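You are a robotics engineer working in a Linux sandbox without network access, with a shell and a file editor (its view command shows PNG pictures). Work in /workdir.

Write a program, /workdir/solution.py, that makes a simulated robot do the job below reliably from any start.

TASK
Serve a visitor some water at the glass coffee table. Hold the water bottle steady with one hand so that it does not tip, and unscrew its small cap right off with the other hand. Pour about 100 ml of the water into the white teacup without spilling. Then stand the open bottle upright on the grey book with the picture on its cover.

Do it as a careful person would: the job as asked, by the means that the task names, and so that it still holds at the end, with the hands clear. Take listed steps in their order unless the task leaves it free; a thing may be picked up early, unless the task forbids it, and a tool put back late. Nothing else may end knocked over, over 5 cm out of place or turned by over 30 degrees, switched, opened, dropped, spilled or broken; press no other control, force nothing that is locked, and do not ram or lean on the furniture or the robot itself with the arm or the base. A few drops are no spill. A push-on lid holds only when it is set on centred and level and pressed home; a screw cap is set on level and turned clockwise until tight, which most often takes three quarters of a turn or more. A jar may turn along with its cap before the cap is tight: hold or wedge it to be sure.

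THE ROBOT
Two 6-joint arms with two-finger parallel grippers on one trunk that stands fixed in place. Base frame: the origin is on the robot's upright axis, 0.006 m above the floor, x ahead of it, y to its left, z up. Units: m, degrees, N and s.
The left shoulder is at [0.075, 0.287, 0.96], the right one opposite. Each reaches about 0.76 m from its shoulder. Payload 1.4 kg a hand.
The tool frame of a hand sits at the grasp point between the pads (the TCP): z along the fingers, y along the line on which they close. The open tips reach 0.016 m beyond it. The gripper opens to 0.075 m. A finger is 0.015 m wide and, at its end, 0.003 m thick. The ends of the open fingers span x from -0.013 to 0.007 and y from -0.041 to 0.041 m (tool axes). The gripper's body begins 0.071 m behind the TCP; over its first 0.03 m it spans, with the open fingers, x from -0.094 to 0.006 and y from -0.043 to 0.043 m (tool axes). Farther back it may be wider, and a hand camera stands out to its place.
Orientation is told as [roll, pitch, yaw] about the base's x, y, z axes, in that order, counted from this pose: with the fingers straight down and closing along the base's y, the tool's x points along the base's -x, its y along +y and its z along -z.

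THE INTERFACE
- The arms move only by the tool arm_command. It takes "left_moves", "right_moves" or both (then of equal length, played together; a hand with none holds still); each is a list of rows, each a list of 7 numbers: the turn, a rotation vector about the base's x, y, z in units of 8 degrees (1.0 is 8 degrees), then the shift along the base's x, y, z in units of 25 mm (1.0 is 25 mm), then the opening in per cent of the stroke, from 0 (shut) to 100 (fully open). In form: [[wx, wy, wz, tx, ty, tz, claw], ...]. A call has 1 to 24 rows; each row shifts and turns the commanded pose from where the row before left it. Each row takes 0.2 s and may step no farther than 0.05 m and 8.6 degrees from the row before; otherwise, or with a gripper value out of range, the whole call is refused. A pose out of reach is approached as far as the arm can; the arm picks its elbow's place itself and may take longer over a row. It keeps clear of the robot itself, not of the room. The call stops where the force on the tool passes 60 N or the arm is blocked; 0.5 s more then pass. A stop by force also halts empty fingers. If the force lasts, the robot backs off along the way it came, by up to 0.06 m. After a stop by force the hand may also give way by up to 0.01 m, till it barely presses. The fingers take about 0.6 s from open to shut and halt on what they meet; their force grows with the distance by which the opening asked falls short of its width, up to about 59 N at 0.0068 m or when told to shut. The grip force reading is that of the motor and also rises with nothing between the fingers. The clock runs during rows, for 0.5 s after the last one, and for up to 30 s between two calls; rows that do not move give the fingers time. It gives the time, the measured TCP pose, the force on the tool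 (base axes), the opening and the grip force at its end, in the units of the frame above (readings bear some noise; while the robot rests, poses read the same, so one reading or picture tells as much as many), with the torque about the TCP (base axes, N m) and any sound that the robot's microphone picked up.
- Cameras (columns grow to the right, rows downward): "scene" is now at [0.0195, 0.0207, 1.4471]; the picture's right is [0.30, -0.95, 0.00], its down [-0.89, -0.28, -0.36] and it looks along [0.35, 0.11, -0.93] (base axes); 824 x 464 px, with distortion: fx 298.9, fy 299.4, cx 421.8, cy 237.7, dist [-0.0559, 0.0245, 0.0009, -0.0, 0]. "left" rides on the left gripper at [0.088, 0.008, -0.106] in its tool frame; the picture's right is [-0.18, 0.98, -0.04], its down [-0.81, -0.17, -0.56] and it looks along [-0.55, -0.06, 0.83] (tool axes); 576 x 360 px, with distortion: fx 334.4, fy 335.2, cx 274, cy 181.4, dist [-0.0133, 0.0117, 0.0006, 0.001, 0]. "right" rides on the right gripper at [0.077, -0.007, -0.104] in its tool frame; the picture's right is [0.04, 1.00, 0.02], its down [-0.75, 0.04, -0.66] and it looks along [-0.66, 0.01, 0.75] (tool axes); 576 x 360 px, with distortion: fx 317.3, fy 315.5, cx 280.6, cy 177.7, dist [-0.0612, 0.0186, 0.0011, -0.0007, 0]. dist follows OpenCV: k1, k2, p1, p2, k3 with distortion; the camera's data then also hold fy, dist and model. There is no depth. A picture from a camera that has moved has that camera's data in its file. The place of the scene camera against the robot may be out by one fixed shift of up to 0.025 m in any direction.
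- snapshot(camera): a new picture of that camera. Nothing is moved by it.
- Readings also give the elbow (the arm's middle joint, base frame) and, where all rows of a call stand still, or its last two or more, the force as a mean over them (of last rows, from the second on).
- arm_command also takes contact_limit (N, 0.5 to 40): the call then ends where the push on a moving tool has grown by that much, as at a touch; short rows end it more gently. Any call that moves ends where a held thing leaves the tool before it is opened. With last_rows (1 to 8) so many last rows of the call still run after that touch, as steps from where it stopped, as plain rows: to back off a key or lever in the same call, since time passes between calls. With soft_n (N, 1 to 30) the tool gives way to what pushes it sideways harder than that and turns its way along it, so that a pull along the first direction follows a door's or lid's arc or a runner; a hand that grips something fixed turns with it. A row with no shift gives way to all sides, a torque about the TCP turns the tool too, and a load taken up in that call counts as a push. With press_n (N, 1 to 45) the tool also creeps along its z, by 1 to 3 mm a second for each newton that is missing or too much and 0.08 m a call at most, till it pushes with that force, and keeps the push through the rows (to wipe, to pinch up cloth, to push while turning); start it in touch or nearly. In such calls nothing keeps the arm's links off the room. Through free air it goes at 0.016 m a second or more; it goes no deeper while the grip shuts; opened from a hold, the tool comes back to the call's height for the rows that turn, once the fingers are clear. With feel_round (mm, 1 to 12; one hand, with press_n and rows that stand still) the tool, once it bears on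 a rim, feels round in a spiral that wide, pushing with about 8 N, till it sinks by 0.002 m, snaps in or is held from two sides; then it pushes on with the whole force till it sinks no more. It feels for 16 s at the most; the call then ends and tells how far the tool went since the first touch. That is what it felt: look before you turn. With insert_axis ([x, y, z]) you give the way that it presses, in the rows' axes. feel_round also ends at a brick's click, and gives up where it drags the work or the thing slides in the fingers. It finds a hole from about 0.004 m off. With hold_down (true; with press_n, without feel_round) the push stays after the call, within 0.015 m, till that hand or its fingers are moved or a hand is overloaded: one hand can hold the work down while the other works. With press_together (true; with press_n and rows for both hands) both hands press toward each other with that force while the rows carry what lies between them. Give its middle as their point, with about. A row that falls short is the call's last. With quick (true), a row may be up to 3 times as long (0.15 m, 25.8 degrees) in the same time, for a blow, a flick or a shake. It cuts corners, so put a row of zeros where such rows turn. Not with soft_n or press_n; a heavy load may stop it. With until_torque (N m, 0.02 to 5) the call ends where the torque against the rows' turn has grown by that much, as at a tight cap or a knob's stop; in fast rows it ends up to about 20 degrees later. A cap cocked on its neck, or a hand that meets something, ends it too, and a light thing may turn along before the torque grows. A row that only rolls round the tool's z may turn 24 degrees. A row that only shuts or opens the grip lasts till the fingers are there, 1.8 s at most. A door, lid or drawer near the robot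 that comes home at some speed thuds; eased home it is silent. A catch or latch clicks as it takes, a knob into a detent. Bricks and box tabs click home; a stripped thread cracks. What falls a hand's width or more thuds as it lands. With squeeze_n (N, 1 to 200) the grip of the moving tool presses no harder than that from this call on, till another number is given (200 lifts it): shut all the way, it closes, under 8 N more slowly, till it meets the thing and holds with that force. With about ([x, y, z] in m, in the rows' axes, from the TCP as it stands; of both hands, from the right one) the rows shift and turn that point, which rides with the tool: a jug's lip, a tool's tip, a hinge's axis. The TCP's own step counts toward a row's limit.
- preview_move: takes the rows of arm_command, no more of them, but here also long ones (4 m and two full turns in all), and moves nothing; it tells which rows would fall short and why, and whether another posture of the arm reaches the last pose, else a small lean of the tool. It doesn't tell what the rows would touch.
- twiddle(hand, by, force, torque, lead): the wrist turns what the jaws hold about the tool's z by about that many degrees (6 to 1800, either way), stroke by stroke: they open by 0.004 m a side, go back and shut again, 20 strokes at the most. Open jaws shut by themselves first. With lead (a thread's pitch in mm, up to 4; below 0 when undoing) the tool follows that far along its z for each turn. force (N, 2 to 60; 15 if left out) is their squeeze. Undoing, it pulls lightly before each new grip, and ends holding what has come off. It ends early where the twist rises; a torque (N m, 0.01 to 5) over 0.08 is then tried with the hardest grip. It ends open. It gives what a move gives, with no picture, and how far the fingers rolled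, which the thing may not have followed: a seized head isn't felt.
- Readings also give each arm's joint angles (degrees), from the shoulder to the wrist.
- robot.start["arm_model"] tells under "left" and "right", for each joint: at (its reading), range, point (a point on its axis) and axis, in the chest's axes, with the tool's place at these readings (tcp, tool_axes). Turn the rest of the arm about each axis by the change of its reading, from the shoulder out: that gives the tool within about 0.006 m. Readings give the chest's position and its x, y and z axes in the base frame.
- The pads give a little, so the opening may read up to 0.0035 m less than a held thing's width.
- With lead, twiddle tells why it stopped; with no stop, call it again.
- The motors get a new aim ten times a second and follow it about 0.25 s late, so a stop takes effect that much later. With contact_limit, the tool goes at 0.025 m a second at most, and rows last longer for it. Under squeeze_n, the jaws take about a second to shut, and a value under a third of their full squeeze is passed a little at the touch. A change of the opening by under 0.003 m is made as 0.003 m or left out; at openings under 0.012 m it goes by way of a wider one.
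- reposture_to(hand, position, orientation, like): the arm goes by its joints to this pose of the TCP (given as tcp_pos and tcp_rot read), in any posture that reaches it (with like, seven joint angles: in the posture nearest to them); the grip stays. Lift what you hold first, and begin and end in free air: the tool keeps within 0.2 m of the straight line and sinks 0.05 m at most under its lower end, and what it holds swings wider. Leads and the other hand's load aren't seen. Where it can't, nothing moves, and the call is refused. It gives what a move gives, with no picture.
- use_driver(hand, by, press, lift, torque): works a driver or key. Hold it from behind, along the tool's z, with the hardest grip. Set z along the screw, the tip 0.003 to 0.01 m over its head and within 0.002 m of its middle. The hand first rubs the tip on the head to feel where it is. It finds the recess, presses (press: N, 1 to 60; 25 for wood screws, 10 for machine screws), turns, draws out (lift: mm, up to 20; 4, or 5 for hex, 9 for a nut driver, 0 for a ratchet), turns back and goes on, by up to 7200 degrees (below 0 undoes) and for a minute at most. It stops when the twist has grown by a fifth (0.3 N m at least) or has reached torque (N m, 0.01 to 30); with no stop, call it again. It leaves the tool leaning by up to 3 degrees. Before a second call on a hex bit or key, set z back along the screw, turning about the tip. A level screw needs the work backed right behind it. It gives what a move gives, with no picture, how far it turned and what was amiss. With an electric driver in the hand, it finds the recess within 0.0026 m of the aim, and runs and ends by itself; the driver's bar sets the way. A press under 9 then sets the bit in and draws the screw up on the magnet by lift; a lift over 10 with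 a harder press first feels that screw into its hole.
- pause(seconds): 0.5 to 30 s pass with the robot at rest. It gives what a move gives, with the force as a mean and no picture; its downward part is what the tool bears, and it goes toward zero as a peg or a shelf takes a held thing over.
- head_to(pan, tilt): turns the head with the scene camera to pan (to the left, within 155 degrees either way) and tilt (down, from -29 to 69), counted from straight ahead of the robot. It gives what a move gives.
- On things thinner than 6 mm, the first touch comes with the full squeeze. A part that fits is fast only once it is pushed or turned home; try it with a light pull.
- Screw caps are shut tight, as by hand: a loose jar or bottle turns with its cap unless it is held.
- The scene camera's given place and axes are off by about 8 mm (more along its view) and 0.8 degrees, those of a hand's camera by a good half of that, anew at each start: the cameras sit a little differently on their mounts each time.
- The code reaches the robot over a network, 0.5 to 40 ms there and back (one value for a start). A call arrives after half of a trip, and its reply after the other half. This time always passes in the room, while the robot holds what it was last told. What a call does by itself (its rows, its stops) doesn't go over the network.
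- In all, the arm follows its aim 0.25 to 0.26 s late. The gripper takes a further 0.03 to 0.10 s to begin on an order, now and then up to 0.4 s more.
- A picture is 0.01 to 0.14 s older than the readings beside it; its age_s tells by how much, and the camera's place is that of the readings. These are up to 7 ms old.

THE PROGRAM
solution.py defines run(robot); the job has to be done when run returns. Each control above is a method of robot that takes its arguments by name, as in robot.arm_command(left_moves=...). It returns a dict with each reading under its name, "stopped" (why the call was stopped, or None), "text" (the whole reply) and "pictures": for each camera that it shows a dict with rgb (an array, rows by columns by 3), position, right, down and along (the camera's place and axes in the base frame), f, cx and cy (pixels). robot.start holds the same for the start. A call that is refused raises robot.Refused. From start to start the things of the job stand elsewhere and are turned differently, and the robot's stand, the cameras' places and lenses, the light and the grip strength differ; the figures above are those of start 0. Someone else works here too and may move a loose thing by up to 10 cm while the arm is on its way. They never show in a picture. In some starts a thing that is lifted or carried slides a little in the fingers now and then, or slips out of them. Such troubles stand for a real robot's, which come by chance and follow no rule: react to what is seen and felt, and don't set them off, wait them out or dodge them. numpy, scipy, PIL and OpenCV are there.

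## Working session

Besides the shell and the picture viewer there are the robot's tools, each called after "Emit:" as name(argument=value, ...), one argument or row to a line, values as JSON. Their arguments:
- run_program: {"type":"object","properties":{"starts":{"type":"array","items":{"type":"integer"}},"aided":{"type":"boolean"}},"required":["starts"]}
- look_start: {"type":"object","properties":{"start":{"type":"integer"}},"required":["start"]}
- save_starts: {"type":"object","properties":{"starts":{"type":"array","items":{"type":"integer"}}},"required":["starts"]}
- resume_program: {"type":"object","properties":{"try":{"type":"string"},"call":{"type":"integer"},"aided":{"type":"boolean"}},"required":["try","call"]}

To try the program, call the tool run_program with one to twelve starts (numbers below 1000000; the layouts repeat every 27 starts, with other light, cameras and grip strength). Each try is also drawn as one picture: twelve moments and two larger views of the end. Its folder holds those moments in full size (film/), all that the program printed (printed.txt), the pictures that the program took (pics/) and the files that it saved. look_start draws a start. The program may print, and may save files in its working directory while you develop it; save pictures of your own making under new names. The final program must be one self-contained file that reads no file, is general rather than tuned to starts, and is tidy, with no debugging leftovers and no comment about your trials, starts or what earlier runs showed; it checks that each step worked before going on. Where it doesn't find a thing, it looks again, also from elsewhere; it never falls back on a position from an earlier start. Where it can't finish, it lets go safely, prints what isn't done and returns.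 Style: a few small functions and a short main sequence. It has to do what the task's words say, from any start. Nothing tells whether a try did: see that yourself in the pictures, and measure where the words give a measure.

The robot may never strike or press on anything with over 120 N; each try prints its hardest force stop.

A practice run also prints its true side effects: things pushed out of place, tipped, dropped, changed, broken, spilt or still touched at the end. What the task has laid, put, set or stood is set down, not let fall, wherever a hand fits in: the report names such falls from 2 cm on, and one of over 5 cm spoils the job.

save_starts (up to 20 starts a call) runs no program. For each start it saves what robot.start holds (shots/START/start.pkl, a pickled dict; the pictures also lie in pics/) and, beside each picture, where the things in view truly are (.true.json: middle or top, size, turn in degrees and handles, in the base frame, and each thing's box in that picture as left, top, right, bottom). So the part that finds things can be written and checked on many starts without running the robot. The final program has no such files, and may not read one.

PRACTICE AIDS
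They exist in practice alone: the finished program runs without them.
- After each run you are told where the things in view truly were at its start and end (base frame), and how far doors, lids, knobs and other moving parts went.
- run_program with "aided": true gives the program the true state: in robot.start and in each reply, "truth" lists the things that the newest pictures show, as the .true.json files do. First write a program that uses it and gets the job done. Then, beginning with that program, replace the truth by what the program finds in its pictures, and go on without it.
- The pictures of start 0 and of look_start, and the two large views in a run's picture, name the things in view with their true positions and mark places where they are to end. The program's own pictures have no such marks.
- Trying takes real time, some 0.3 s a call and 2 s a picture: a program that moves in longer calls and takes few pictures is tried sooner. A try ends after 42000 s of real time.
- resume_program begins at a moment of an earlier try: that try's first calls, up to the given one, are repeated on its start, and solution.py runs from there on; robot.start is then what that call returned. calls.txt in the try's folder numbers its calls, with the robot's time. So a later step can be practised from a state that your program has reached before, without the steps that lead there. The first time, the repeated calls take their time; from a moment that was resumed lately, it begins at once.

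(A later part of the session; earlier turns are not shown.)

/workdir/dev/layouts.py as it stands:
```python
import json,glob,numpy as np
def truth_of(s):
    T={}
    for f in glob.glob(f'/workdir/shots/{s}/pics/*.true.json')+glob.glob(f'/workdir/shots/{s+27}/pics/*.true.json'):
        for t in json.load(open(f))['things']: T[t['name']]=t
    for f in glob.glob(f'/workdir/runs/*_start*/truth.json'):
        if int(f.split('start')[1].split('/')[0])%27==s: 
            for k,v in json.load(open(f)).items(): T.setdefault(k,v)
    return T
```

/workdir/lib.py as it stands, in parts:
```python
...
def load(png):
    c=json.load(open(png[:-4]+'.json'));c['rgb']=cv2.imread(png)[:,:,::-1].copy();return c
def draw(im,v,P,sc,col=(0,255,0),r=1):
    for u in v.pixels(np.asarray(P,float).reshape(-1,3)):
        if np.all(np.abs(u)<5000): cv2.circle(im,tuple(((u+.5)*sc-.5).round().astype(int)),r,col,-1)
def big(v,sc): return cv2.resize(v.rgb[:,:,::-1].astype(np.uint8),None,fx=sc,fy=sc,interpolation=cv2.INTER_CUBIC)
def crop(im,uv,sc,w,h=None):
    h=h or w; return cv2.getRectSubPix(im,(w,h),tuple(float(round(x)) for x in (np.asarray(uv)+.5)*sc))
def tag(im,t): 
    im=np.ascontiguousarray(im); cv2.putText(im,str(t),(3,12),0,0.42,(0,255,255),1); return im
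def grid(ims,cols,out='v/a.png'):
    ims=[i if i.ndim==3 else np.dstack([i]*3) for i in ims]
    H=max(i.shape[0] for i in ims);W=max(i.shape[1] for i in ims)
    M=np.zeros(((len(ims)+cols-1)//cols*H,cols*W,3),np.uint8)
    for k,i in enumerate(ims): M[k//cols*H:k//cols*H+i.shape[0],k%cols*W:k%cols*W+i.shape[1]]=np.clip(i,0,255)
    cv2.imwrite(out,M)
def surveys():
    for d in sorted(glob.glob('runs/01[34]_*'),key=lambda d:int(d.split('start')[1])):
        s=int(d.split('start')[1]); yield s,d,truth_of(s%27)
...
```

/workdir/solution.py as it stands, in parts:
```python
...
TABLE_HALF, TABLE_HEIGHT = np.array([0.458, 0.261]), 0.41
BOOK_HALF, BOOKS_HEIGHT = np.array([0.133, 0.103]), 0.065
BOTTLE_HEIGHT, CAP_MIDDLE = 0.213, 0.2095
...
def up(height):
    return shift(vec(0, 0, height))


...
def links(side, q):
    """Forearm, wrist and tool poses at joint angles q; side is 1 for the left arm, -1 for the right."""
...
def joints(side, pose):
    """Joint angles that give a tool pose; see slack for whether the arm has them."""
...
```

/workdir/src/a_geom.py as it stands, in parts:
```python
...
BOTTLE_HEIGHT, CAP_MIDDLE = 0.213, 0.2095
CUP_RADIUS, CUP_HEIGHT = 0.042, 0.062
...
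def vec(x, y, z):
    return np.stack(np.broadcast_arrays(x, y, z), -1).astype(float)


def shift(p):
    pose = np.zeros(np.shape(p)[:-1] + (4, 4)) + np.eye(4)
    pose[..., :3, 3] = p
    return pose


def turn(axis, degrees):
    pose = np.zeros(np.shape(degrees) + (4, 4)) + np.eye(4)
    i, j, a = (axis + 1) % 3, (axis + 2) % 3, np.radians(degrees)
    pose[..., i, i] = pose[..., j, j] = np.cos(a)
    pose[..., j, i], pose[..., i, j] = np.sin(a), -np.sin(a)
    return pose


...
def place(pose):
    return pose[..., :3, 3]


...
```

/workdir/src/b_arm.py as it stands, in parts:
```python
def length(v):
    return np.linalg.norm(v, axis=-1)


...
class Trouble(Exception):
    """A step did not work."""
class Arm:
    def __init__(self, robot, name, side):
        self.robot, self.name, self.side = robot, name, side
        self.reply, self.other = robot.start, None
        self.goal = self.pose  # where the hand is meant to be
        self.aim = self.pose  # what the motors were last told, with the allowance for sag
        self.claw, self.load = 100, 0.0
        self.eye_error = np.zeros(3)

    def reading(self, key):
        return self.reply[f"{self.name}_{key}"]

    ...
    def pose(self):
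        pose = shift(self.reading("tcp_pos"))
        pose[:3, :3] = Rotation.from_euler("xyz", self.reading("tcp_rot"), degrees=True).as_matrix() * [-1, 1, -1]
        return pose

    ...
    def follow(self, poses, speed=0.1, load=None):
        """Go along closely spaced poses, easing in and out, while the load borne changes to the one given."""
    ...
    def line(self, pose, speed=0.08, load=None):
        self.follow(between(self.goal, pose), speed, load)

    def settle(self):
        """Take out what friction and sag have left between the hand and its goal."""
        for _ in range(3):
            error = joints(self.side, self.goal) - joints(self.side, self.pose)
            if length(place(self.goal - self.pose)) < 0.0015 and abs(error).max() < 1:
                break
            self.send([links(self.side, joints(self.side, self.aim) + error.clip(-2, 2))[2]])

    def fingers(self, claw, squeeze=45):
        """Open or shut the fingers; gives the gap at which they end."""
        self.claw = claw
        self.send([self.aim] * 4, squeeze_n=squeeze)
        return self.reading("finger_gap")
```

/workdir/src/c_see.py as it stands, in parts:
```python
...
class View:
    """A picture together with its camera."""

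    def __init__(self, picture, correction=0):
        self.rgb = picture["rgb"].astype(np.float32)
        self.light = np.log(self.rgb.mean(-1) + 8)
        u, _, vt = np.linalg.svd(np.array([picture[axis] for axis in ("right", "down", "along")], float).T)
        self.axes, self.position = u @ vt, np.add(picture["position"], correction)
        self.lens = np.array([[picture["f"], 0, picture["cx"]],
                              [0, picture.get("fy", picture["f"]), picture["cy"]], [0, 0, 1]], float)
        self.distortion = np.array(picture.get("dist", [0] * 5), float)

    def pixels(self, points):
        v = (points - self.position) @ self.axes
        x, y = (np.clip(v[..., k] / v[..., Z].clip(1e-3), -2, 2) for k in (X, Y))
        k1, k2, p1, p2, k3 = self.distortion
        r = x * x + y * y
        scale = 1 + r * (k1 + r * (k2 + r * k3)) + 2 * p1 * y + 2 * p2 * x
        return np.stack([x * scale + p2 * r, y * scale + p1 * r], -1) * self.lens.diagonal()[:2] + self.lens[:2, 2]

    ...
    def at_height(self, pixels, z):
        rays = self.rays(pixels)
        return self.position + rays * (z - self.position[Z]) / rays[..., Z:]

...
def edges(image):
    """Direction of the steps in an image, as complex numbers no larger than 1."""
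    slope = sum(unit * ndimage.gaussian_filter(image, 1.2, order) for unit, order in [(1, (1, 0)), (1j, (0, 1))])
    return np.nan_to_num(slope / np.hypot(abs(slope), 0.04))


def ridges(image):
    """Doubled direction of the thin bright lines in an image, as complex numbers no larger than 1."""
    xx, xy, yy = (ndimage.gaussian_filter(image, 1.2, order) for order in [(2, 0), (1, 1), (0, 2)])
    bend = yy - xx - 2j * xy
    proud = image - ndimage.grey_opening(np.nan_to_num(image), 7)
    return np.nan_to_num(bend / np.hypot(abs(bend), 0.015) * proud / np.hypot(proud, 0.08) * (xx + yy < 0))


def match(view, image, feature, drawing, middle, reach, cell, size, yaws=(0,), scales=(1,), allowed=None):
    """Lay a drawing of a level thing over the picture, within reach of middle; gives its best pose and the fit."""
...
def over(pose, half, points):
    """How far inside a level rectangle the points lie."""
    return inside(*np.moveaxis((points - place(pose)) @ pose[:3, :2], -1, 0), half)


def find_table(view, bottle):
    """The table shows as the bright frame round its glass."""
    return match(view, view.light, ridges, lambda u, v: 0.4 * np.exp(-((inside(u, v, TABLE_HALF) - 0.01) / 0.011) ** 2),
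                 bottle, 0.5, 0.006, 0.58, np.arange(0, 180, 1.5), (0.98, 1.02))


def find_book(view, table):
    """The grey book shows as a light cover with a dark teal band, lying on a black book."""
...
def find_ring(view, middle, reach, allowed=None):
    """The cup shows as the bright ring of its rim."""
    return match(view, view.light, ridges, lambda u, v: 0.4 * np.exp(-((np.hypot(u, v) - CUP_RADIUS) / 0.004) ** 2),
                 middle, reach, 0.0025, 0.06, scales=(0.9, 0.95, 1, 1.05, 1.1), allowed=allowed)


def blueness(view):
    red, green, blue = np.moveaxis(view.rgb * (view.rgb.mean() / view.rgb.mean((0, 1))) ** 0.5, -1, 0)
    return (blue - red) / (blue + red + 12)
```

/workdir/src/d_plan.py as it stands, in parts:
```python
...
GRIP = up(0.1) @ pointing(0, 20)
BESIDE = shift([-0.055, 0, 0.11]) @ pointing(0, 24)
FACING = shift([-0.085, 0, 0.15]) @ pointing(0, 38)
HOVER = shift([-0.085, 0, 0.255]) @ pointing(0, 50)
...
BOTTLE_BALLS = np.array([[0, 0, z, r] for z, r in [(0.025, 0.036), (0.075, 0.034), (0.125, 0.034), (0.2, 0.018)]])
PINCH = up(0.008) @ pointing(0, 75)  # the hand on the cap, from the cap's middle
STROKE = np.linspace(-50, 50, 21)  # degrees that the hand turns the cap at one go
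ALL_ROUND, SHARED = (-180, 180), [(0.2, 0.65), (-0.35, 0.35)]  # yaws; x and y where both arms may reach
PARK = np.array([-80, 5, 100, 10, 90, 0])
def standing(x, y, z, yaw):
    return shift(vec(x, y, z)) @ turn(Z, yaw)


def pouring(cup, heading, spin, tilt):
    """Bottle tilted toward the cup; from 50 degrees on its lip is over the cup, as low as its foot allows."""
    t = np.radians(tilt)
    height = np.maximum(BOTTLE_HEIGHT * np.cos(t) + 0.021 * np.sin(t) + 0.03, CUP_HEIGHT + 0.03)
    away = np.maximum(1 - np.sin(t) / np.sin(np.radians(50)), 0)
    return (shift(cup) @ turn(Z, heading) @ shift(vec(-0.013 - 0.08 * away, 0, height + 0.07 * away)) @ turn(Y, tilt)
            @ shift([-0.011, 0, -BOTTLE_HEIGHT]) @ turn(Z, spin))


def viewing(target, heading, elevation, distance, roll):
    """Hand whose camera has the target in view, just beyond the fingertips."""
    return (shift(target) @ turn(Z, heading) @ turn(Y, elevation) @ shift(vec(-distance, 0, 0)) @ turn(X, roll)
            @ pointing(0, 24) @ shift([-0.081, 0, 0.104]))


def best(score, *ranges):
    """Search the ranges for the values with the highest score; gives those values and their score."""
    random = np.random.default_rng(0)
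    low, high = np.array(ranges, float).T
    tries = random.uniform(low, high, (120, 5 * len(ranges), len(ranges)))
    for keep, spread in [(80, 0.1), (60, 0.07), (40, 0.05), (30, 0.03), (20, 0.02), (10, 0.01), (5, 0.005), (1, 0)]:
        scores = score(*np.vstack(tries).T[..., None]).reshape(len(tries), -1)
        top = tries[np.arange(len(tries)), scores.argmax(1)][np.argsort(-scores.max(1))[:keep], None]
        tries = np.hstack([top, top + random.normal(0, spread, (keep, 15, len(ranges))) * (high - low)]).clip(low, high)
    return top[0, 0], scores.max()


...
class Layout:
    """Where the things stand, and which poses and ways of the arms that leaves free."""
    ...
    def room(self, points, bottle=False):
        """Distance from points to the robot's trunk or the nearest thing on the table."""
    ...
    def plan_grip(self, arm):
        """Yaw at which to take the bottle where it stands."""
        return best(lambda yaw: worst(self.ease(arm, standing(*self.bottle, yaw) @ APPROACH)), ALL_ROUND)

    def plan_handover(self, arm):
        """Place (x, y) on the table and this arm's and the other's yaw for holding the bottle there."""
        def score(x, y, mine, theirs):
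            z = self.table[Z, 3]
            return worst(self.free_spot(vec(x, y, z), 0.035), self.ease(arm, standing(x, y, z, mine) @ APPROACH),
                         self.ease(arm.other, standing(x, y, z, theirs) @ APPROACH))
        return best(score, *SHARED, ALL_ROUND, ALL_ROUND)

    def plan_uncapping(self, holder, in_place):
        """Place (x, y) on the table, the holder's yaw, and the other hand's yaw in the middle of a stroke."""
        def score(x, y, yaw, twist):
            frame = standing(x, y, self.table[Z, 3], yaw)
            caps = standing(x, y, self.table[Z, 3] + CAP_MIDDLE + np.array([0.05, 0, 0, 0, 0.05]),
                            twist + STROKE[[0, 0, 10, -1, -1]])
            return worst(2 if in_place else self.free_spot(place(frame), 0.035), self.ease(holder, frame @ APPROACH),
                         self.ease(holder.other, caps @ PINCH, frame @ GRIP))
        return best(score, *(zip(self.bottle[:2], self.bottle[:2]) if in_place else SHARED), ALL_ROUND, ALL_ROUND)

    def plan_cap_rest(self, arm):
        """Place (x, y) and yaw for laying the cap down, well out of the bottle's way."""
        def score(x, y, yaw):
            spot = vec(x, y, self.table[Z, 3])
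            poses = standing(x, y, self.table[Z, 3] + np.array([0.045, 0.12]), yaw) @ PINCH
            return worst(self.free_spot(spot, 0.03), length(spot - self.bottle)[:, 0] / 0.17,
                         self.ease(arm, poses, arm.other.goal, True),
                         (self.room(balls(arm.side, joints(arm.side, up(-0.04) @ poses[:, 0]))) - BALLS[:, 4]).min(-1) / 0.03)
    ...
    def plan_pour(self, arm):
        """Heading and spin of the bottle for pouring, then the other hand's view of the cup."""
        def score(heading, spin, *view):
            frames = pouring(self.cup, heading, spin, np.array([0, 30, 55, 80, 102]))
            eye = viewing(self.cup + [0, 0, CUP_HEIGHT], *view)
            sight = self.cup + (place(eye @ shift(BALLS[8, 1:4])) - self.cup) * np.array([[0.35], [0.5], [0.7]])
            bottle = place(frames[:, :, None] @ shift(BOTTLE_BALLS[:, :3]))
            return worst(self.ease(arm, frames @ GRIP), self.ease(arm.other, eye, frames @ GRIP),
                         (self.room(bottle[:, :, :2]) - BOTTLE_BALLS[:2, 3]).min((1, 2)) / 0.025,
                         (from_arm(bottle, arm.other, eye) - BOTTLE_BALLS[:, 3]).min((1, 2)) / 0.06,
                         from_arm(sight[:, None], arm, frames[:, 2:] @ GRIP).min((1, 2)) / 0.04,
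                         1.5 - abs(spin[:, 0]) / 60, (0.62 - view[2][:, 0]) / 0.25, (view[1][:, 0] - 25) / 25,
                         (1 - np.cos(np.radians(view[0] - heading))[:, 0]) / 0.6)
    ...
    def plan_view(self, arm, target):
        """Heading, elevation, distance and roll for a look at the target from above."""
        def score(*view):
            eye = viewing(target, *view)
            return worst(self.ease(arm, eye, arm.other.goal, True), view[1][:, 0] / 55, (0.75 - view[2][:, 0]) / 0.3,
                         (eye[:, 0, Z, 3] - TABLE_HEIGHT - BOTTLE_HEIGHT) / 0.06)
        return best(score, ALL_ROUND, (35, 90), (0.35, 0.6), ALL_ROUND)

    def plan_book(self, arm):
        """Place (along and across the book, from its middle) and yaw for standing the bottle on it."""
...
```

```bash
cd /workdir && python - <<'E'
s=open('src/d_plan.py').read()
a=s.index('def pouring'); b=s.index('def viewing')
s=s[:a]+'''def pouring(cup, heading, spin, tilt):
    """Bottle tilted with its lip over the cup, as low as its foot and the rim allow."""
    t = np.radians(tilt)
    height = BOTTLE_HEIGHT * np.cos(t) + 0.021 * np.sin(t) + np.interp(tilt, [FIRST_TILT, 55], [0.085, 0.03])
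    return (shift(cup) @ turn(Z, heading) @ shift(vec(-0.013, 0, np.maximum(height, CUP_HEIGHT + 0.032)))
            @ turn(Y, tilt) @ shift([-0.011, 0, -BOTTLE_HEIGHT]) @ turn(Z, spin))


'''+s[b:]
s=s.replace("np.array([0, 30, 55, 80, 102])","np.array([FIRST_TILT, 55, 80, LAST_TILT])").replace("frames[:, 2:] @ GRIP","frames[:, 1:] @ GRIP")
s=s.replace("ALL_ROUND, SHARED =","FIRST_TILT, LAST_TILT = 36, 97  # degrees between which the bottle is tilted over the cup\nALL_ROUND, SHARED =")
s=s.replace("1.5 - abs(spin[:, 0]) / 60","1.4 - abs(spin[:, 0]) / 70").replace("length(spot - self.bottle)[:, 0] / 0.17","length(spot - self.bottle)[:, 0] / 0.15")
open('src/d_plan.py','w').write(s)
E
cat > t3.py <<'E'
exec(open('lib.py').read())
class A: pass
L,R=A(),A(); L.side,R.side,L.other,R.other,L.name,R.name=1,-1,R,L,'L','R'
f=lambda r:f"{r[1]:.2f}"
g=lambda r:f"{r[1]:.2f}["+' '.join(f"{x:.2f}" if abs(x)<1 else f"{x:.0f}" for x in r[0])+']'
for s,d in pickle.load(open('dev/layouts.pkl','rb')).items():
  if s in (0,2,4,5,6,8,14,17,22,24,25):
   for h in (L,R):
    w=Layout(); w.__dict__.update(d); P=w.plan_pour(h)
    if P[1]<-0.5: continue
    print(s,'pour',h.name,g(P),'unc',g(u:=w.plan_uncapping(h,False)),'book',f(w.plan_book(h)),'ho',g(w.plan_handover(h)),end=' ')
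    w.bottle=vec(*u[0][:2],w.bottle[2]); h.goal=standing(*w.bottle,u[0][2])@GRIP
    print('cap',g(w.plan_cap_rest(h.other)))
E
python t3.py
```

```text
0 pour L 0.86[-46 -36 86 56 0.37 48] unc 0.98[0.45 -0.04 -98 65] book -0.64 ho 1.05[0.47 0.07 -73 64] cap 1.05[0.27 -0.06 20]
2 pour L 1.06[-120 1 66 55 0.37 88] unc 0.25[0.43 -0.10 -100 42] book -3.83 ho 0.25[0.44 -0.10 -98 74] cap 1.09[0.36 -0.41 -85]
2 pour R 1.06[121 1 -77 52 0.36 -87] unc 0.25[0.40 -0.12 71 -52] book 0.40 ho 0.24[0.43 -0.10 73 -101] cap -0.26[0.27 -0.03 12]
4 pour L 1.06[-105 -0.43 74 52 0.37 85] unc 0.92[0.48 -0.01 -94 33] book -2.20 ho 1.04[0.51 0.03 -83 18] cap 1.02[0.37 -0.13 -64]
4 pour R 0.71[12 51 -138 61 0.41 120] unc 0.64[0.46 0.05 83 -33] book 1.01 ho 1.02[0.50 0.04 56 -84] cap 1.04[0.51 0.21 -30]
5 pour L 1.06[-71 -9 74 57 0.37 115] unc 0.97[0.48 0.00 -92 22] book 0.33 ho 1.05[0.52 0.03 -2 17] cap 1.03[0.30 -0.02 19]
6 pour L 1.05[-54 -0.14 67 50 0.37 103] unc 0.25[0.41 -0.16 -67 50] book 1.01 ho 0.35[0.40 0.17 28 72] cap 0.58[0.43 -0.27 -2]
8 pour L 1.06[-111 1 46 51 0.34 108] unc 0.59[0.43 -0.13 -59 66] book -7.75 ho 0.95[0.42 -0.13 -63 73] cap 0.97[0.38 -0.26 -30]
8 pour R 1.02[126 -26 -74 51 0.37 -37] unc 0.87[0.44 -0.06 84 -27] book 1.01 ho 0.93[0.44 -0.13 -25 -58] cap 0.25[0.36 0.10 -15]
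14 pour L 1.05[-137 18 70 50 0.37 84] unc 0.93[0.49 -0.01 -93 22] book -8.48 ho 1.04[0.52 -0.03 -52 69] cap 1.08[0.41 -0.26 37]
14 pour R 1.06[101 -0.08 -65 52 0.37 -86] unc 0.94[0.47 0.01 94 -69] book 1.01 ho 1.04[0.52 -0.03 73 -50] cap 0.05[0.37 0.06 -57]
17 pour R 1.05[90 -22 -69 52 0.37 86] unc 0.85[0.43 -0.08 86 -54] book 1.01 ho 0.40[0.51 -0.08 56 -13] cap 0.52[0.53 0.41 17]
22 pour L 1.06[-120 1 84 52 0.37 94] unc 0.97[0.46 -0.02 -95 68] book -0.17 ho 1.05[0.44 0.11 -71 70] cap 1.07[0.25 -0.52 16]
22 pour R 1.05[152 -15 -72 50 0.30 -115] unc 0.91[0.40 0.11 106 -58] book 1.00 ho 1.05[0.45 0.09 69 -73] cap 0.85[0.52 0.18 -47]
24 pour L 0.65[-96 44 59 51 0.47 -15] unc 0.82[0.49 -0.00 -87 24] book -6.10 ho 1.04[0.53 -0.03 -44 6] cap 0.87[0.48 -0.13 -21]
25 pour L 1.06[-145 16 65 52 0.37 93] unc 0.94[0.49 -0.02 -94 19] book -8.72 ho 1.05[0.53 -0.03 -53 76] cap 1.08[0.38 -0.27 -19]
25 pour R 1.06[105 0.61 -56 52 0.31 -113] unc 0.95[0.48 0.00 92 -70] book 1.01 ho 1.05[0.53 -0.03 76 -55] cap 0.54[0.35 0.05 -92]
```

```bash
cd /workdir && cat > t1.py <<'E'
exec(open('lib.py').read())
ims=[]
class R_: pass
for s,d,T in list(surveys())[:8]:
    r=R_(); r.start=pickle.load(open(f'shots/{s}/start.pkl','rb'))
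    for n,sd in (('left',1),('right',-1)):
        a=Arm(r,n,sd); v=View(r.start['pictures'][n]); w=View(load(sorted(glob.glob(d+f'/pics/*{n}.png'))[1]))
        v.rgb=np.maximum(v.rgb,w.rgb)
        for y in (-1,1):
            im=big(v,5); P=place(a.pose@shift([[x,y*yy,0.016] for x in(-0.003,0.003) for yy in (0.0375,0.0405)]))
            draw(im,v,P,5,r=2); ims.append(tag(crop(im,v.pixels(P.mean(0)),5,220),f"{s}{n} {a.reading('finger_gap')}"))
grid(ims,8)
E
python t1.py
```

```text
(no output)
```

View /workdir/v/a.png

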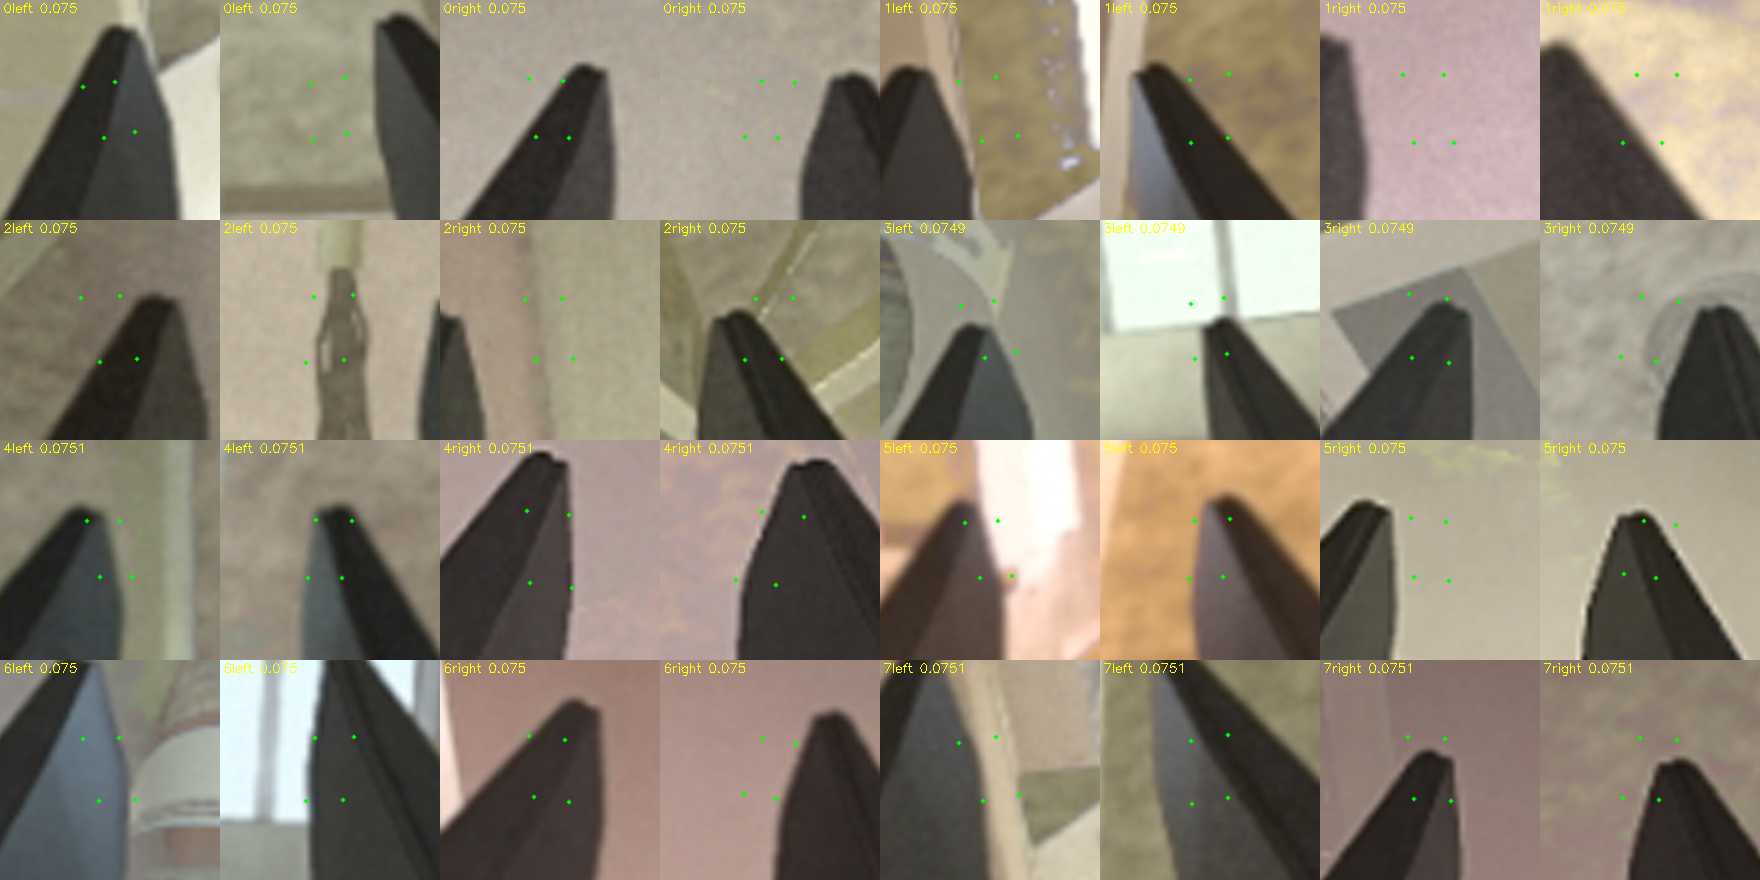

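```bash
cd /workdir && python - <<'E'
s=open('src/c_see.py').read()
s=s.replace('''    """A picture together with its camera."""

    def __init__(self, picture, correction=0):''','''    """A picture together with its camera, which is first moved by the pose given."""

    def __init__(self, picture, moved=np.eye(4)):''')
s=s.replace('''u @ vt, np.add(picture["position"], correction)''','''moved[:3, :3] @ u @ vt, place(moved @ shift(picture["position"]))''')
s=s.replace('''    slope = sum(unit * ndimage.gaussian_filter(image, 1.2, order) for unit, order in [(1, (1, 0)), (1j, (0, 1))])
    return np.nan_to_num(slope / np.hypot(abs(slope), 0.04))''','''    x, y = (np.nan_to_num(ndimage.gaussian_filter(image, 1.2, order)) for order in [(1, 0), (0, 1)])
    return (x + 1j * y) / np.sqrt(x ** 2 + y ** 2 + 0.04 ** 2)''')
s=s.replace('''(ndimage.gaussian_filter(image, 1.2, order) for order in [(2, 0)''','''(np.nan_to_num(ndimage.gaussian_filter(image, 1.2, order)) for order in [(2, 0)''')
s=s.replace('''def blueness(view):''','''def find_eye_error(pictures, hand):
    """How far a hand's camera sits from its given place (tool axes), judged by where it sees the open fingertips.

    The last picture was taken with the hand at the pose given; the others only supply lighter backgrounds."""
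    tips = shift([0.003, 0, 0.016]) @ turn(Y, -33)
    view = View(pictures[-1], np.linalg.inv(hand @ tips))
    light = np.max([View(picture).light for picture in pictures], 0)
    (left, _, fit), (right, _, fit2) = (
        match(view, light, edges, lambda u, v: (np.max([u, s * v + 0.65 * u - 0.0017, 0.28 * u - s * v - 0.0017], 0)
                                                / 0.0005 + 0.5).clip(0, 1), vec(0, s * 0.0395, 0), 0.02, 0.0004, 0.01)
        for s in (1, -1))
    scale = 0.079 / length(place(left - right))
    return tips[:3, :3] @ (scale * (view.position - place(left + right) / 2) - view.position), min(fit, fit2)


def blueness(view):''')
open('src/c_see.py','w').write(s)
E
cat > t1.py <<'E'
exec(open('lib.py').read())
class R_: pass
E=[]
for s,d,T in list(surveys()):
    r=R_(); r.start=pickle.load(open(f'shots/{s}/start.pkl','rb'))
    for n,sd in (('left',1),('right',-1)):
        a=Arm(r,n,sd); w=load(sorted(glob.glob(d+f'/pics/*{n}.png'))[1])
        e,f=find_eye_error([w,r.start['pictures'][n]],a.pose); e1,f1=find_eye_error([r.start['pictures'][n]],a.pose); E.append(e)
        print(s,(e*1000).round(1),f"{f:.2f} {length(e-e1)*1000:.1f} {f1:.2f}",end=' | ')
    print()
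print(np.mean(E,0),np.std(E,0))
E
python t1.py
```

```text
0 [-7.7 -4.8  4.4] 0.94 0.0 0.96 | 0 [-3.5 -4.7  4.3] 0.92 0.7 0.92 | 
1 [-1.7  4.8  1.5] 0.87 0.6 0.87 | 1 [-1.3  7.4 -1.7] 0.96 0.0 0.96 | 
2 [-4.2 -6.8  7.6] 0.97 0.7 0.94 | 2 [-4.   5.7  8.3] 0.91 0.0 0.92 | 
3 [ 0.7 -0.6  4.9] 0.88 0.8 0.85 | 3 [-2.4 -2.9  5.1] 0.89 0.0 0.86 | 
4 [-2.6  0.7  2.6] 0.90 0.9 0.94 | 4 [-4.9 -0.   1.7] 0.88 2.8 0.46 | 
5 [-4.   0.2  3.9] 0.97 0.2 0.99 | 5 [-3.1  3.8  4.6] 0.92 0.7 0.89 | 
6 [-7.4 -0.2  0.3] 0.69 0.4 0.63 | 6 [-4.3 -3.1  2.2] 0.95 2.2 0.70 | 
7 [-8.5  0.8  4.4] 0.83 5.0 0.90 | 7 [ 0.1 -1.   3.5] 0.88 0.0 0.71 | 
8 [-1.5 -2.7 -2.5] 0.88 2.8 0.86 | 8 [-0.   0.3  1.1] 0.92 0.0 0.91 | 
9 [-3.  -1.2  2.4] 0.79 0.0 0.91 | 9 [-4.9 -3.7 -5. ] 0.88 0.0 0.88 | 
10 [-0.2  1.7  9.2] 0.84 0.0 0.87 | 10 [-6.1 -1.6 -2.2] 0.94 1.5 0.93 | 
12 [-2.4 -4.6  2.7] 0.82 0.8 0.96 | 12 [ 2.7 -0.9  2.8] 0.86 0.7 0.85 | 
13 [ 1.1  2.5 -0.9] 0.84 0.9 0.82 | 13 [0.9 3.4 1.5] 0.89 0.2 0.90 | 
14 [-6.9 -5.1  2.9] 0.92 0.4 1.00 | 14 [-1.1 -1.5 -1.6] 0.87 0.8 0.84 | 
15 [-0.7  2.9  0.6] 0.86 0.8 0.81 | 15 [7.8 1.2 5.2] 0.88 0.7 0.81 | 
16 [-7.6  1.3 12.9] 0.78 8.9 0.94 | 16 [ 1.5  3.  -2.6] 0.88 0.9 0.87 | 
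17 [ 0.6  0.5 -1.3] 0.93 0.0 0.93 | 17 [-6.5 -0.7  6.5] 0.86 0.2 0.92 | 
21 [-3.9 -4.9  6.7] 0.98 0.0 1.01 | 21 [-0.2  5.   3.3] 0.89 0.0 0.87 | 
22 [-5.9 -5.   9.1] 0.79 6.8 0.92 | 22 [-0.8  5.7  1.2] 0.90 1.0 0.79 | 
23 [-8.2 -5.3 -1. ] 0.98 0.2 0.99 | 23 [3.  2.8 0.2] 0.93 0.2 0.91 | 
24 [ 3.1 -7.7  8.7] 0.61 7.8 0.94 | 24 [0.1 4.2 2.7] 0.99 0.7 0.96 | 
25 [-0.1  0.6 -3.4] 0.89 0.9 0.88 | 25 [ 3.9  0.1 -0.1] 0.96 0.0 0.96 | 
[-0.0021 -0.0002  0.0026] [0.0036 0.0036 0.0038]
```

```bash
cd /workdir && python - <<'E'
s=open('src/c_see.py').read()
a=s.index('def find_eye_error'); b=s.index('def blueness')
s=s[:a]+'''def find_eye_error(picture, hand):
    """How far a hand's camera sits from its given place (tool axes), judged by where it sees the open fingertips."""
    def tip(side):
        def wedge(u, v):
            return (np.max([u, side * v + 0.65 * u - 0.0017, 0.28 * u - side * v - 0.0017], 0) / 0.0005 + 0.5).clip(0, 1)
        return match(view, view.light, edges, wedge, vec(0, side * 0.04, 0), 0.02, 0.0003, 0.01)

    frame = shift([0.003, 0, 0.016]) @ turn(Y, -33)
    view = View(picture, np.linalg.inv(hand @ frame))
    (one, _, fit), (two, _, other_fit) = tip(1), tip(-1)
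    position = (view.position - place(one + two) / 2) * 0.0802 / length(place(one - two))
    return frame[:3, :3] @ (position - view.position), min(fit, other_fit)


'''+s[b:]
open('src/c_see.py','w').write(s)
E
cat > t1.py <<'E'
exec(open('lib.py').read())
class R_: pass
def M(p): v=View(p); m=shift(v.position); m[:3,:3]=v.axes; return m
E=[]
for s,d,T in list(surveys()):
    r=R_(); r.start=pickle.load(open(f'shots/{s}/start.pkl','rb'))
    for n,sd in (('left',1),('right',-1)):
        a=Arm(r,n,sd); P=[r.start['pictures'][n]]+[load(f) for f in sorted(glob.glob(d+f'/pics/*{n}.png'))[1:]]
        F=[find_eye_error(p,M(p)@np.linalg.inv(M(P[0]))@a.pose) for p in P]; m=np.median([f[0] for f in F],0); E.append(m)
        print(s,' '.join(f"{f:.2f}:{length(e-m)*1000:.1f}" for e,f in F),end=' | ')
    print()
print(np.mean(E,0),np.std(E,0))
E
python t1.py
```

```text
0 0.95:0.0 0.83:0.0 0.90:0.1 | 0 0.91:0.4 0.91:0.3 0.79:0.3 0.86:0.4 | 
1 0.84:0.7 0.81:4.9 0.84:0.0 | 1 0.95:0.1 0.98:0.1 0.97:0.1 0.92:0.6 | 
2 0.93:0.0 0.97:0.0 0.91:0.5 | 2 0.91:0.5 0.90:0.0 0.89:0.0 0.89:0.0 | 
3 0.83:0.0 0.85:0.6 0.82:0.0 | 3 0.83:0.2 0.91:0.5 0.91:0.1 0.53:0.3 | 
4 0.91:0.1 0.85:1.3 0.88:0.1 | 4 0.46:1.2 0.78:1.1 0.77:0.1 0.81:0.1 | 
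5 0.99:0.0 0.81:0.5 0.99:0.0 | 5 0.87:0.1 0.85:0.5 0.67:0.0 0.82:0.0 | 
6 0.66:0.4 0.68:0.2 0.81:0.3 | 6 0.68:1.7 0.96:0.1 0.89:0.1 0.90:0.6 | 
7 0.89:0.0 0.79:5.6 0.84:0.5 | 7 0.69:0.6 0.85:0.0 0.83:0.0 0.59:0.0 | 
8 0.81:0.0 0.85:2.1 0.78:0.8 | 8 0.89:0.7 0.89:0.8 0.82:0.7 0.67:1.3 | 
9 0.88:0.0 0.77:0.8 0.85:0.0 | 9 0.81:0.3 0.79:0.0 0.80:0.1 0.51:7.3 | 
10 0.85:0.0 0.79:0.0 0.79:0.6 | 10 0.92:0.0 0.93:0.0 0.94:0.5 0.69:0.1 | 
12 0.95:0.1 0.81:7.0 0.95:0.1 | 12 0.80:1.3 0.87:0.8 0.83:0.1 | 
13 0.81:0.0 0.80:0.0 0.77:0.7 | 13 0.86:0.1 0.86:0.5 0.86:0.6 | 
14 1.01:0.0 0.76:7.5 0.91:0.0 | 14 0.81:0.7 0.84:0.6 0.81:0.0 | 
15 0.75:0.3 0.84:0.0 0.71:2.7 | 15 0.79:0.2 0.86:0.0 0.85:0.0 | 
16 0.92:0.6 0.77:8.3 0.91:0.2 | 16 0.82:0.0 0.84:0.6 0.82:0.0 | 
17 0.92:0.2 0.91:0.0 0.84:0.3 | 17 0.91:0.0 0.71:7.2 0.93:0.1 0.88:0.0 | 
21 1.02:0.0 0.96:0.1 1.01:0.0 | 21 0.82:0.0 0.86:0.0 0.86:0.0 | 
22 0.89:0.1 0.75:6.9 0.89:0.1 | 22 0.77:0.2 0.88:0.0 0.79:0.8 | 
23 1.00:0.0 0.97:0.6 0.61:0.6 | 23 0.88:0.0 0.90:0.0 0.87:0.0 | 
24 0.94:0.0 0.51:8.8 0.95:0.0 | 24 0.96:0.6 0.99:0.0 0.96:0.0 | 
25 0.85:0.1 0.78:3.5 0.82:0.1 | 25 0.93:0.7 0.89:0.0 0.87:0.7 | 
[-0.0009 -0.0002  0.    ] [0.0035 0.0036 0.0033]
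```

```bash
cd /workdir && python - <<'E'
s=open('src/b_arm.py').read()
s=s.replace("        self.eye_error = np.zeros(3)\n","        self.eye = find_eye_error(robot.snapshot(camera=name)[\"pictures\"][name], self.pose)\n")
s+='''
    def look(self):
        picture = self.robot.snapshot(camera=self.name)["pictures"][self.name]
        if self.reading("finger_gap") > 0.0745:
            self.eye = max(self.eye, find_eye_error(picture, self.pose), key=lambda found: found[1])
        return View(picture, shift(self.pose[:3, :3] @ self.eye[0]))
'''
open('src/b_arm.py','w').write(s)
s=open('src/c_see.py').read()
s+='''

def ring(radius, z, count=72):
    angle = np.linspace(0, 2 * np.pi, count, endpoint=False)
    return vec(radius * np.cos(angle), radius * np.sin(angle), z)


def fit_outline(view, mask, shape, guess, lowest=-1):
    """Place at which the points of shape span the same outline as the mask.

    Only directions in the picture that point up by at least lowest (from -1 to 1) are compared."""
    ways = ring(1, 0, 36)[:, :2]
    upward = np.diff(view.pixels(guess + shape.mean(0) + vec(0, 0, [0, 0.01])), axis=0)[0]
    ways = ways[ways @ upward >= lowest * length(upward)].T
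    seen = (np.argwhere(mask)[:, ::-1] @ ways).max(0) + 0.3
    fit = optimize.least_squares(lambda at: (view.pixels(at + shape) @ ways).max(0) - seen, guess,
                                 loss="soft_l1", x_scale=0.001)
    return fit.x


def top_blob(view, guess, reach):
    """The blue of the cap, or of the ring that it leaves on the neck, within reach of the place guessed."""
    blue = blueness(view)
    labels, count = ndimage.label(ndimage.gaussian_filter(blue, 0.8) > 0.2)
    blobs = []
    for label in np.argsort(-ndimage.sum(blue ** 2, labels, range(1, count + 1)))[:8] + 1:
        ray = view.rays(ndimage.center_of_mass(labels == label)[::-1])
        if length(np.cross(guess - view.position, ray)) < reach:
            blobs.append((labels == label, ray))
    if not blobs:
        raise Trouble("the top of the bottle is not in sight")
    return blobs[0]


def find_cap(view, guess, reach=0.05):
    """Middle of the cap, seen from nearby."""
    shape = np.r_[ring(0.015, 0.0065), ring(0.016, 0.005), ring(0.016, -0.0065)]
    return fit_outline(view, top_blob(view, guess, reach)[0], shape, guess, -0.1)


def find_label(view, guess):
    """Middle of the bottle's foot, from the blue stripes round its label, seen from the side."""
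    mask = ndimage.gaussian_filter(blueness(view), 0.7) > 0.15
    rows, columns = np.nonzero(mask)
    rays = view.rays(np.c_[np.r_[columns, 0], np.r_[rows, 0]])[:-1]
    toward = (guess - view.position) * [1, 1, 0]
    hits = view.position + rays * (length(toward) - 0.02) / length(rays[:, :2])[:, None] - guess
    mask[rows, columns] = (abs(hits[:, Z] - 0.085) < 0.07) & (length(hits[:, :2]) < 0.08)
    if mask.sum() < 150:
        raise Trouble("the bottle is not where it was")
    shape = np.r_[ring(0.0305, 0.056), ring(0.0305, 0.113)]
    return fit_outline(view, mask, shape[shape @ toward < -0.029 ** 2], guess)
'''
open('src/c_see.py','w').write(s)
s=open('src/d_plan.py').read()
s+='''
    def plan_way(self, arm, end, hold=None):
        """Poses on a clear way from the arm's goal to the pose end; hold is its pose on the bottle that it carries."""
        ends = joints(arm.side, np.array([arm.goal, end]))

        def way(bulge, count):
            t = np.linspace(0, 1, count)[:, None]
            return ends[0] + t * (ends[1] - ends[0]) + np.sin(np.pi * t) * bulge

        def margins(q):
            found = self.margins(arm, q, arm.other.goal, hold is None)
            if hold is not None:
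                frames = links(arm.side, q)[2] @ np.linalg.inv(hold)
                gaps = self.room(place(frames[..., None, :, :] @ shift(BOTTLE_BALLS[:, :3]))) - BOTTLE_BALLS[:, 3]
                tilts = np.degrees(np.arccos(frames[..., Z, Z].clip(-1, 1)))
                found = np.min([found, gaps.min(-1) / 0.03, (frames[..., Z, 3] - self.table[Z, 3]) / 0.03,
                                (max(tilts[..., [0, -1]].max(), 12) + 8 - tilts) / 6], 0)
            return found

        def score(*bulge):
            bulge = np.stack(bulge, -1)
            return -((1.25 - margins(way(bulge, 16))).clip(0) ** 2).sum(-1) - (length(bulge[:, 0]) / 100) ** 2

        direct = margins(way(0, 60))
        q = way(0 if direct.min() > 1.1 else best(score, *[(-45, 45)] * 6, effort=1)[0], 60)
        if margins(q).min() < min(*direct[[0, -1]] - 0.15, 0):
            raise Trouble(f"the {arm.name} arm has no clear way")
        return links(arm.side, q)[2]
'''
s=s.replace("def best(score, *ranges):","def best(score, *ranges, effort=5):").replace("(120, 5 * len(ranges), len(ranges))","(120, effort * len(ranges), len(ranges))").replace("(keep, 15, len(ranges))","(keep, 3 * effort + 3, len(ranges))")
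s=s.replace('''    def plan_uncapping(self, holder, in_place):''','''    def plan_uncapping(self, holder, in_place=False, yaws=ALL_ROUND):''').replace("if in_place else SHARED), ALL_ROUND, ALL_ROUND)","if in_place else SHARED), yaws, ALL_ROUND)")
open('src/d_plan.py','w').write(s)
E
cat > src/e_job.py <<'E'


# ---------------------------------------------------------------- the job

def yaw_of(pose):
    """Yaw of a hand whose jaws are level, or of an upright thing."""
    return np.degrees(np.arctan2(-pose[X, Y], pose[Y, Y]))


def feasible(plan, what):
    if plan[1] < -0.2:
        raise Trouble(f"there is no way to {what}")
    return plan[0]


class Job(Layout):
    def __init__(self, robot):
        super().__init__()
        self.robot = robot
        self.arms = left, right = Arm(robot, "left", 1), Arm(robot, "right", -1)
        left.other, right.other = right, left
        self.scene_error = np.zeros(3)
        self.holder = None  # the arm that has the bottle
        self.weight, self.poured = 4.2, 0

    def scene(self):
        return View(self.robot.snapshot(camera="scene")["pictures"]["scene"], shift(self.scene_error))

    def notice(self, view):
        """Take over the places of the book and the cup where the picture shows them clearly."""
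        book, scale, fit = find_book(view, self.table)
        note("book", fit, place(book))
        if fit > 0.62:
            self.book = up(BOOKS_HEIGHT * (scale - 1)) @ book
        rim, _, fit = find_ring(view, place(self.table @ up(CUP_HEIGHT)), 0.53,
                                lambda points: over(self.table, TABLE_HALF, points) > 0)
        note("cup", fit, place(rim))
        if fit > 0.47:
            self.cup = place(rim @ up(-CUP_HEIGHT))

    def survey(self):
        for arm in self.arms:
            self.park(arm)
        self.robot.head_to(pan=-10, tilt=68)
        view = self.scene()
        blue = ndimage.gaussian_filter(blueness(view), 2.5)
        top = view.at_height(np.argwhere(blue == blue.max())[0, ::-1], TABLE_HEIGHT + CAP_MIDDLE)
        self.bottle = top - [0, 0, CAP_MIDDLE]
        self.table = find_table(view, self.bottle)[0]
        self.notice(view)
        spots = place(self.table @ shift([[u, v, 0] for u in (-0.33, 0, 0.33) for v in (-0.1, 0.1)]))
        for spot in spots[np.argsort(spots[:, X])]:
            if self.book is None or self.cup is None:
                arm = self.arms[int(spot[Y] < 0)]
                angles, score = self.plan_view(arm, spot)
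                note("view", spot, angles, score)
                if score > 0:
                    self.travel(arm, viewing(spot, *angles))
                    self.notice(arm.look())
                    self.park(arm)

    def travel(self, arm, pose):
        carrying = arm is self.holder
        arm.follow(self.plan_way(arm, pose, GRIP if carrying else None), 0.1 if carrying else 0.2)

    def park(self, arm):
        self.travel(arm, links(arm.side, PARK)[2])

    def take(self, arm, yaw):
        """Close the hand round the standing bottle, steering by the hand's camera."""
        self.travel(arm, standing(*self.bottle, yaw) @ HOVER)
        self.notice(self.scene())
        arm.look()
        foot = self.bottle
        for pose, allowed in [(FACING, 0.06), (BESIDE, 0.02), (GRIP, 0.015)]:
            arm.line(standing(*foot, yaw) @ pose)
            arm.settle()
            foot, before = find_label(arm.look(), foot), foot
            note("label", foot, foot - before)
            if length(foot - before) > allowed:
                raise Trouble("the bottle has moved")
        if not 0.05 < arm.fingers(0) < 0.066:
            raise Trouble("the hand has missed the bottle")
        self.holder, self.bottle = arm, find_label(arm.look(), foot)
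        self.table[Z, 3] = self.cup[Z] = self.bottle[Z]
        note("held", self.bottle, place(arm.pose))

    def align_scene(self):
        """Correct the scene camera's place by where it sees the cap of the bottle that a hand holds."""
        view, top = self.scene(), self.bottle + [0, 0, CAP_MIDDLE]
        ray = top_blob(view, top, 0.05)[1]
        error = top - view.position - ray * (top - view.position)[Z] / ray[Z]
        note("scene error", error)
        self.scene_error += error
        self.table, self.book, self.cup = shift(error) @ self.table, shift(error) @ self.book, self.cup + error

    def lift(self):
        self.holder.line(self.holder.goal, load=self.weight)
        self.holder.line(up(0.04) @ self.holder.goal)

    def set_down(self, frame):
        arm = self.holder
        self.travel(arm, up(0.04) @ frame @ GRIP)
        arm.settle()
        arm.look()
        arm.line(up(-0.004) @ frame @ GRIP, 0.04)
        arm.line(frame @ GRIP, 0.04, load=0)
        self.bottle = place(arm.pose @ np.linalg.inv(GRIP))
        note("set down", self.bottle, self.bottle - place(frame))

    def let_go(self):
        arm, self.holder = self.holder, None
        frame = arm.pose @ np.linalg.inv(GRIP)
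        arm.line(arm.pose)
        arm.fingers(100)
        for pose in (BESIDE, FACING, HOVER):
            arm.line(frame @ pose, 0.05)
        self.park(arm)

    def grasp(self):
        """Get the bottle into the hand that is to pour, on a spot where the other hand reaches the cap."""
        def merit(arm):
            return (min(self.plan_pour(arm)[1], self.plan_uncapping(arm)[1] + 0.3, 0.8)
                    + 0.2 * (self.plan_book(arm)[1] > 0.5) + 0.1 * (self.plan_grip(arm)[1] > 0.5))
        arm = max(self.arms, key=merit)
        enough = min(0.55, self.plan_uncapping(arm)[1] - 0.2)
        if self.plan_grip(arm)[1] < min(0.5, self.plan_grip(arm.other)[1]):
            self.hand_over(arm.other)
        (_, _, yaw, _), score = self.plan_uncapping(arm, True)
        if score < enough:
            yaw, = feasible(self.plan_grip(arm), "take the bottle")
        self.take(arm, yaw)
        self.align_scene()
        if self.plan_uncapping(arm, True, (yaw, yaw))[1] < enough - 0.15:
            x, y, yaw, _ = feasible(self.plan_uncapping(arm), "reach the bottle with both hands")
            self.lift()
            self.set_down(standing(x, y, self.table[Z, 3], yaw))

    def hand_over(self, arm):
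        """Stand the bottle where the other hand can take it."""
        if not self.holder:
            self.take(arm, *feasible(self.plan_grip(arm), "take the bottle"))
            self.align_scene()
            self.lift()
        x, y, yaw, _ = feasible(self.plan_handover(arm), "pass the bottle from hand to hand")
        self.set_down(standing(x, y, self.table[Z, 3], yaw))
        self.let_go()

    def unscrew(self):
        holder, arm = self.holder, self.holder.other
        twist = self.plan_uncapping(holder, True, [yaw_of(holder.goal)] * 2)[0][3]
        cap = self.bottle + [0, 0, CAP_MIDDLE]
        self.travel(arm, up(0.06) @ standing(*cap, twist + STROKE[0]) @ PINCH)
        cap = find_cap(arm.look(), cap)
        arm.claw = 70
        arm.line(up(0.025) @ standing(*cap, twist + STROKE[0]) @ PINCH)
        for stroke in range(14):
            cap = find_cap(arm.look(), cap)
            arm.line(standing(*cap, twist + STROKE[0]) @ PINCH, 0.05)
            arm.settle()
            gap = arm.fingers(0, 40 if stroke < 6 else 55)
            arm.follow(standing(*cap, twist + STROKE) @ PINCH, 0.15)
            gripped, apart = arm.goal, (arm.pose - holder.pose)[Z, 3]
            arm.line(up(0.022) @ gripped)
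            note("stroke", cap, gap, (arm.pose - holder.pose)[Z, 3] - apart)
            if (arm.pose - holder.pose)[Z, 3] - apart > 0.007:
                return arm.line(up(0.06) @ gripped)
            arm.line(gripped)
            arm.fingers(70)
            arm.follow(up(0.003) @ standing(*cap, twist - STROKE) @ PINCH, 0.18)
        raise Trouble("the cap does not come off")

    def lay_cap_down(self):
        arm = self.holder.other
        x, y, yaw = feasible(self.plan_cap_rest(arm), "lay the cap down")
        pose = standing(x, y, self.table[Z, 3] + 0.0065, yaw) @ PINCH
        self.travel(arm, up(0.08) @ pose)
        arm.line(up(0.02) @ pose)
        arm.settle()
        arm.line(up(-0.008) @ pose, 0.03)
        note("cap down", place(arm.pose - pose))
        arm.fingers(70)
        self.cap = vec(x, y, self.table[Z, 3])
        arm.line(up(0.1) @ pose)
        arm.claw = 100
        self.park(arm)

    def pour(self):
        arm, watcher = self.holder, self.holder.other
        self.notice(self.scene())
        heading, spin, *angles = feasible(self.plan_pour(arm), "pour into the cup")
        note("pour", heading, spin, angles)
        self.lift()
        self.travel(arm, pouring(self.cup, heading, spin, FIRST_TILT) @ GRIP)
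        self.travel(watcher, viewing(self.cup + [0, 0, CUP_HEIGHT], *angles))
        watcher.look()
        tilt = FIRST_TILT
        for to in (50, 60, 68, 74, 78, 80, 82, 83, 84, 85):
            arm.follow(pouring(self.cup, heading, spin, np.linspace(tilt, to, 20)) @ GRIP, 0.05)
            tilt = to
            self.robot.pause(seconds=3)
            watcher.look()
        arm.follow(pouring(self.cup, heading, spin, np.linspace(tilt, FIRST_TILT, 20)) @ GRIP)
        watcher.look()
        self.weight -= 1
        self.park(watcher)

    def stand_on_book(self):
        arm = self.holder
        if self.plan_book(arm)[1] < min(0.6, self.plan_book(arm.other)[1]):
            self.hand_over(arm)
            arm = arm.other
            self.take(arm, *feasible(self.plan_grip(arm), "take the bottle"))
            self.lift()
        self.notice(self.scene())
        along, across, yaw = feasible(self.plan_book(arm), "reach the book")
        self.set_down(standing(*place(self.book @ shift([along, across, 0])), yaw))
        self.let_go()


def run(robot):
    job = Job(robot)
    for step in (job.survey, job.grasp, job.unscrew, job.lay_cap_down, job.pour, job.stand_on_book):
        try:
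            step()
        except Trouble as trouble:
            return print("Not done:", step.__name__, trouble)
E
cat > dev/aid.py <<'E'


import pickle as _pk, sys as _sys, time as _time
np.set_printoptions(precision=4, suppress=True, linewidth=200)
_LOG = []; _NOTES = open("notes.txt", "w")
def note(*a):
    print(len(_LOG), *[round(float(x), 4) if isinstance(x, (float, np.floating)) else np.round(x, 4) if isinstance(x, (list, tuple)) else x for x in a], file=_NOTES, flush=True)
_run = run
class _Proxy:
    def __init__(s, r): s._r = r; s.start = r.start; s.Refused = r.Refused
    def __getattr__(s, n):
        def call(**kw):
            f = _sys._getframe(1); st = []; me = f.f_locals.get("self"); loc = {}
            while f and f.f_code.co_name != "run":
                st.append(f.f_code.co_name)
                loc.update({k: np.array(v) for k, v in f.f_locals.items() if k in ("tilt", "heading", "spin", "foot", "cap")})
                job = f.f_locals.get("self"); f = f.f_back
            r = getattr(s._r, n)(**kw)
            e = dict(call=n, stack=st, loc=loc, reply={k: v for k, v in r.items() if k != "pictures"}, kw={k: v for k, v in kw.items()}, cpu=_time.process_time())
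            if isinstance(me, Arm): e.update(arm=me.name, goal=me.goal, aim=me.aim, pose=me.pose, eye=getattr(me, "eye", None), other=me.other and me.other.pose, load=me.load)
            if isinstance(job, Layout): e.update(world={k: None if getattr(job, k, None) is None else np.array(getattr(job, k)) for k in ("table", "book", "bottle", "cup", "scene_error")})
            _LOG.append(e)
            if r.get("stopped") or any(w in r.get("text", "") for w in ("leant", "sound", "reach")):
                note("!!", r.get("stopped"), [l for l in r["text"].split("\n") if not l.startswith(("left_", "right_", "chest", "head", "clock")) and "allow a turn" not in l].__repr__())
            return r
        return call
def run(robot):
    try: _run(_Proxy(robot))
    finally: _pk.dump(_LOG, open("log.pkl", "wb"))
E
cat > build.sh <<'E'
#!/bin/sh
# dev build: parts + logging (+ extra files given)
cd /workdir; cat src/*.py dev/aid.py "$@" > solution.py; python -c "import ast;ast.parse(open('solution.py').read())"
E
chmod +x build.sh; ./build.sh
```

```text
(no output)
```

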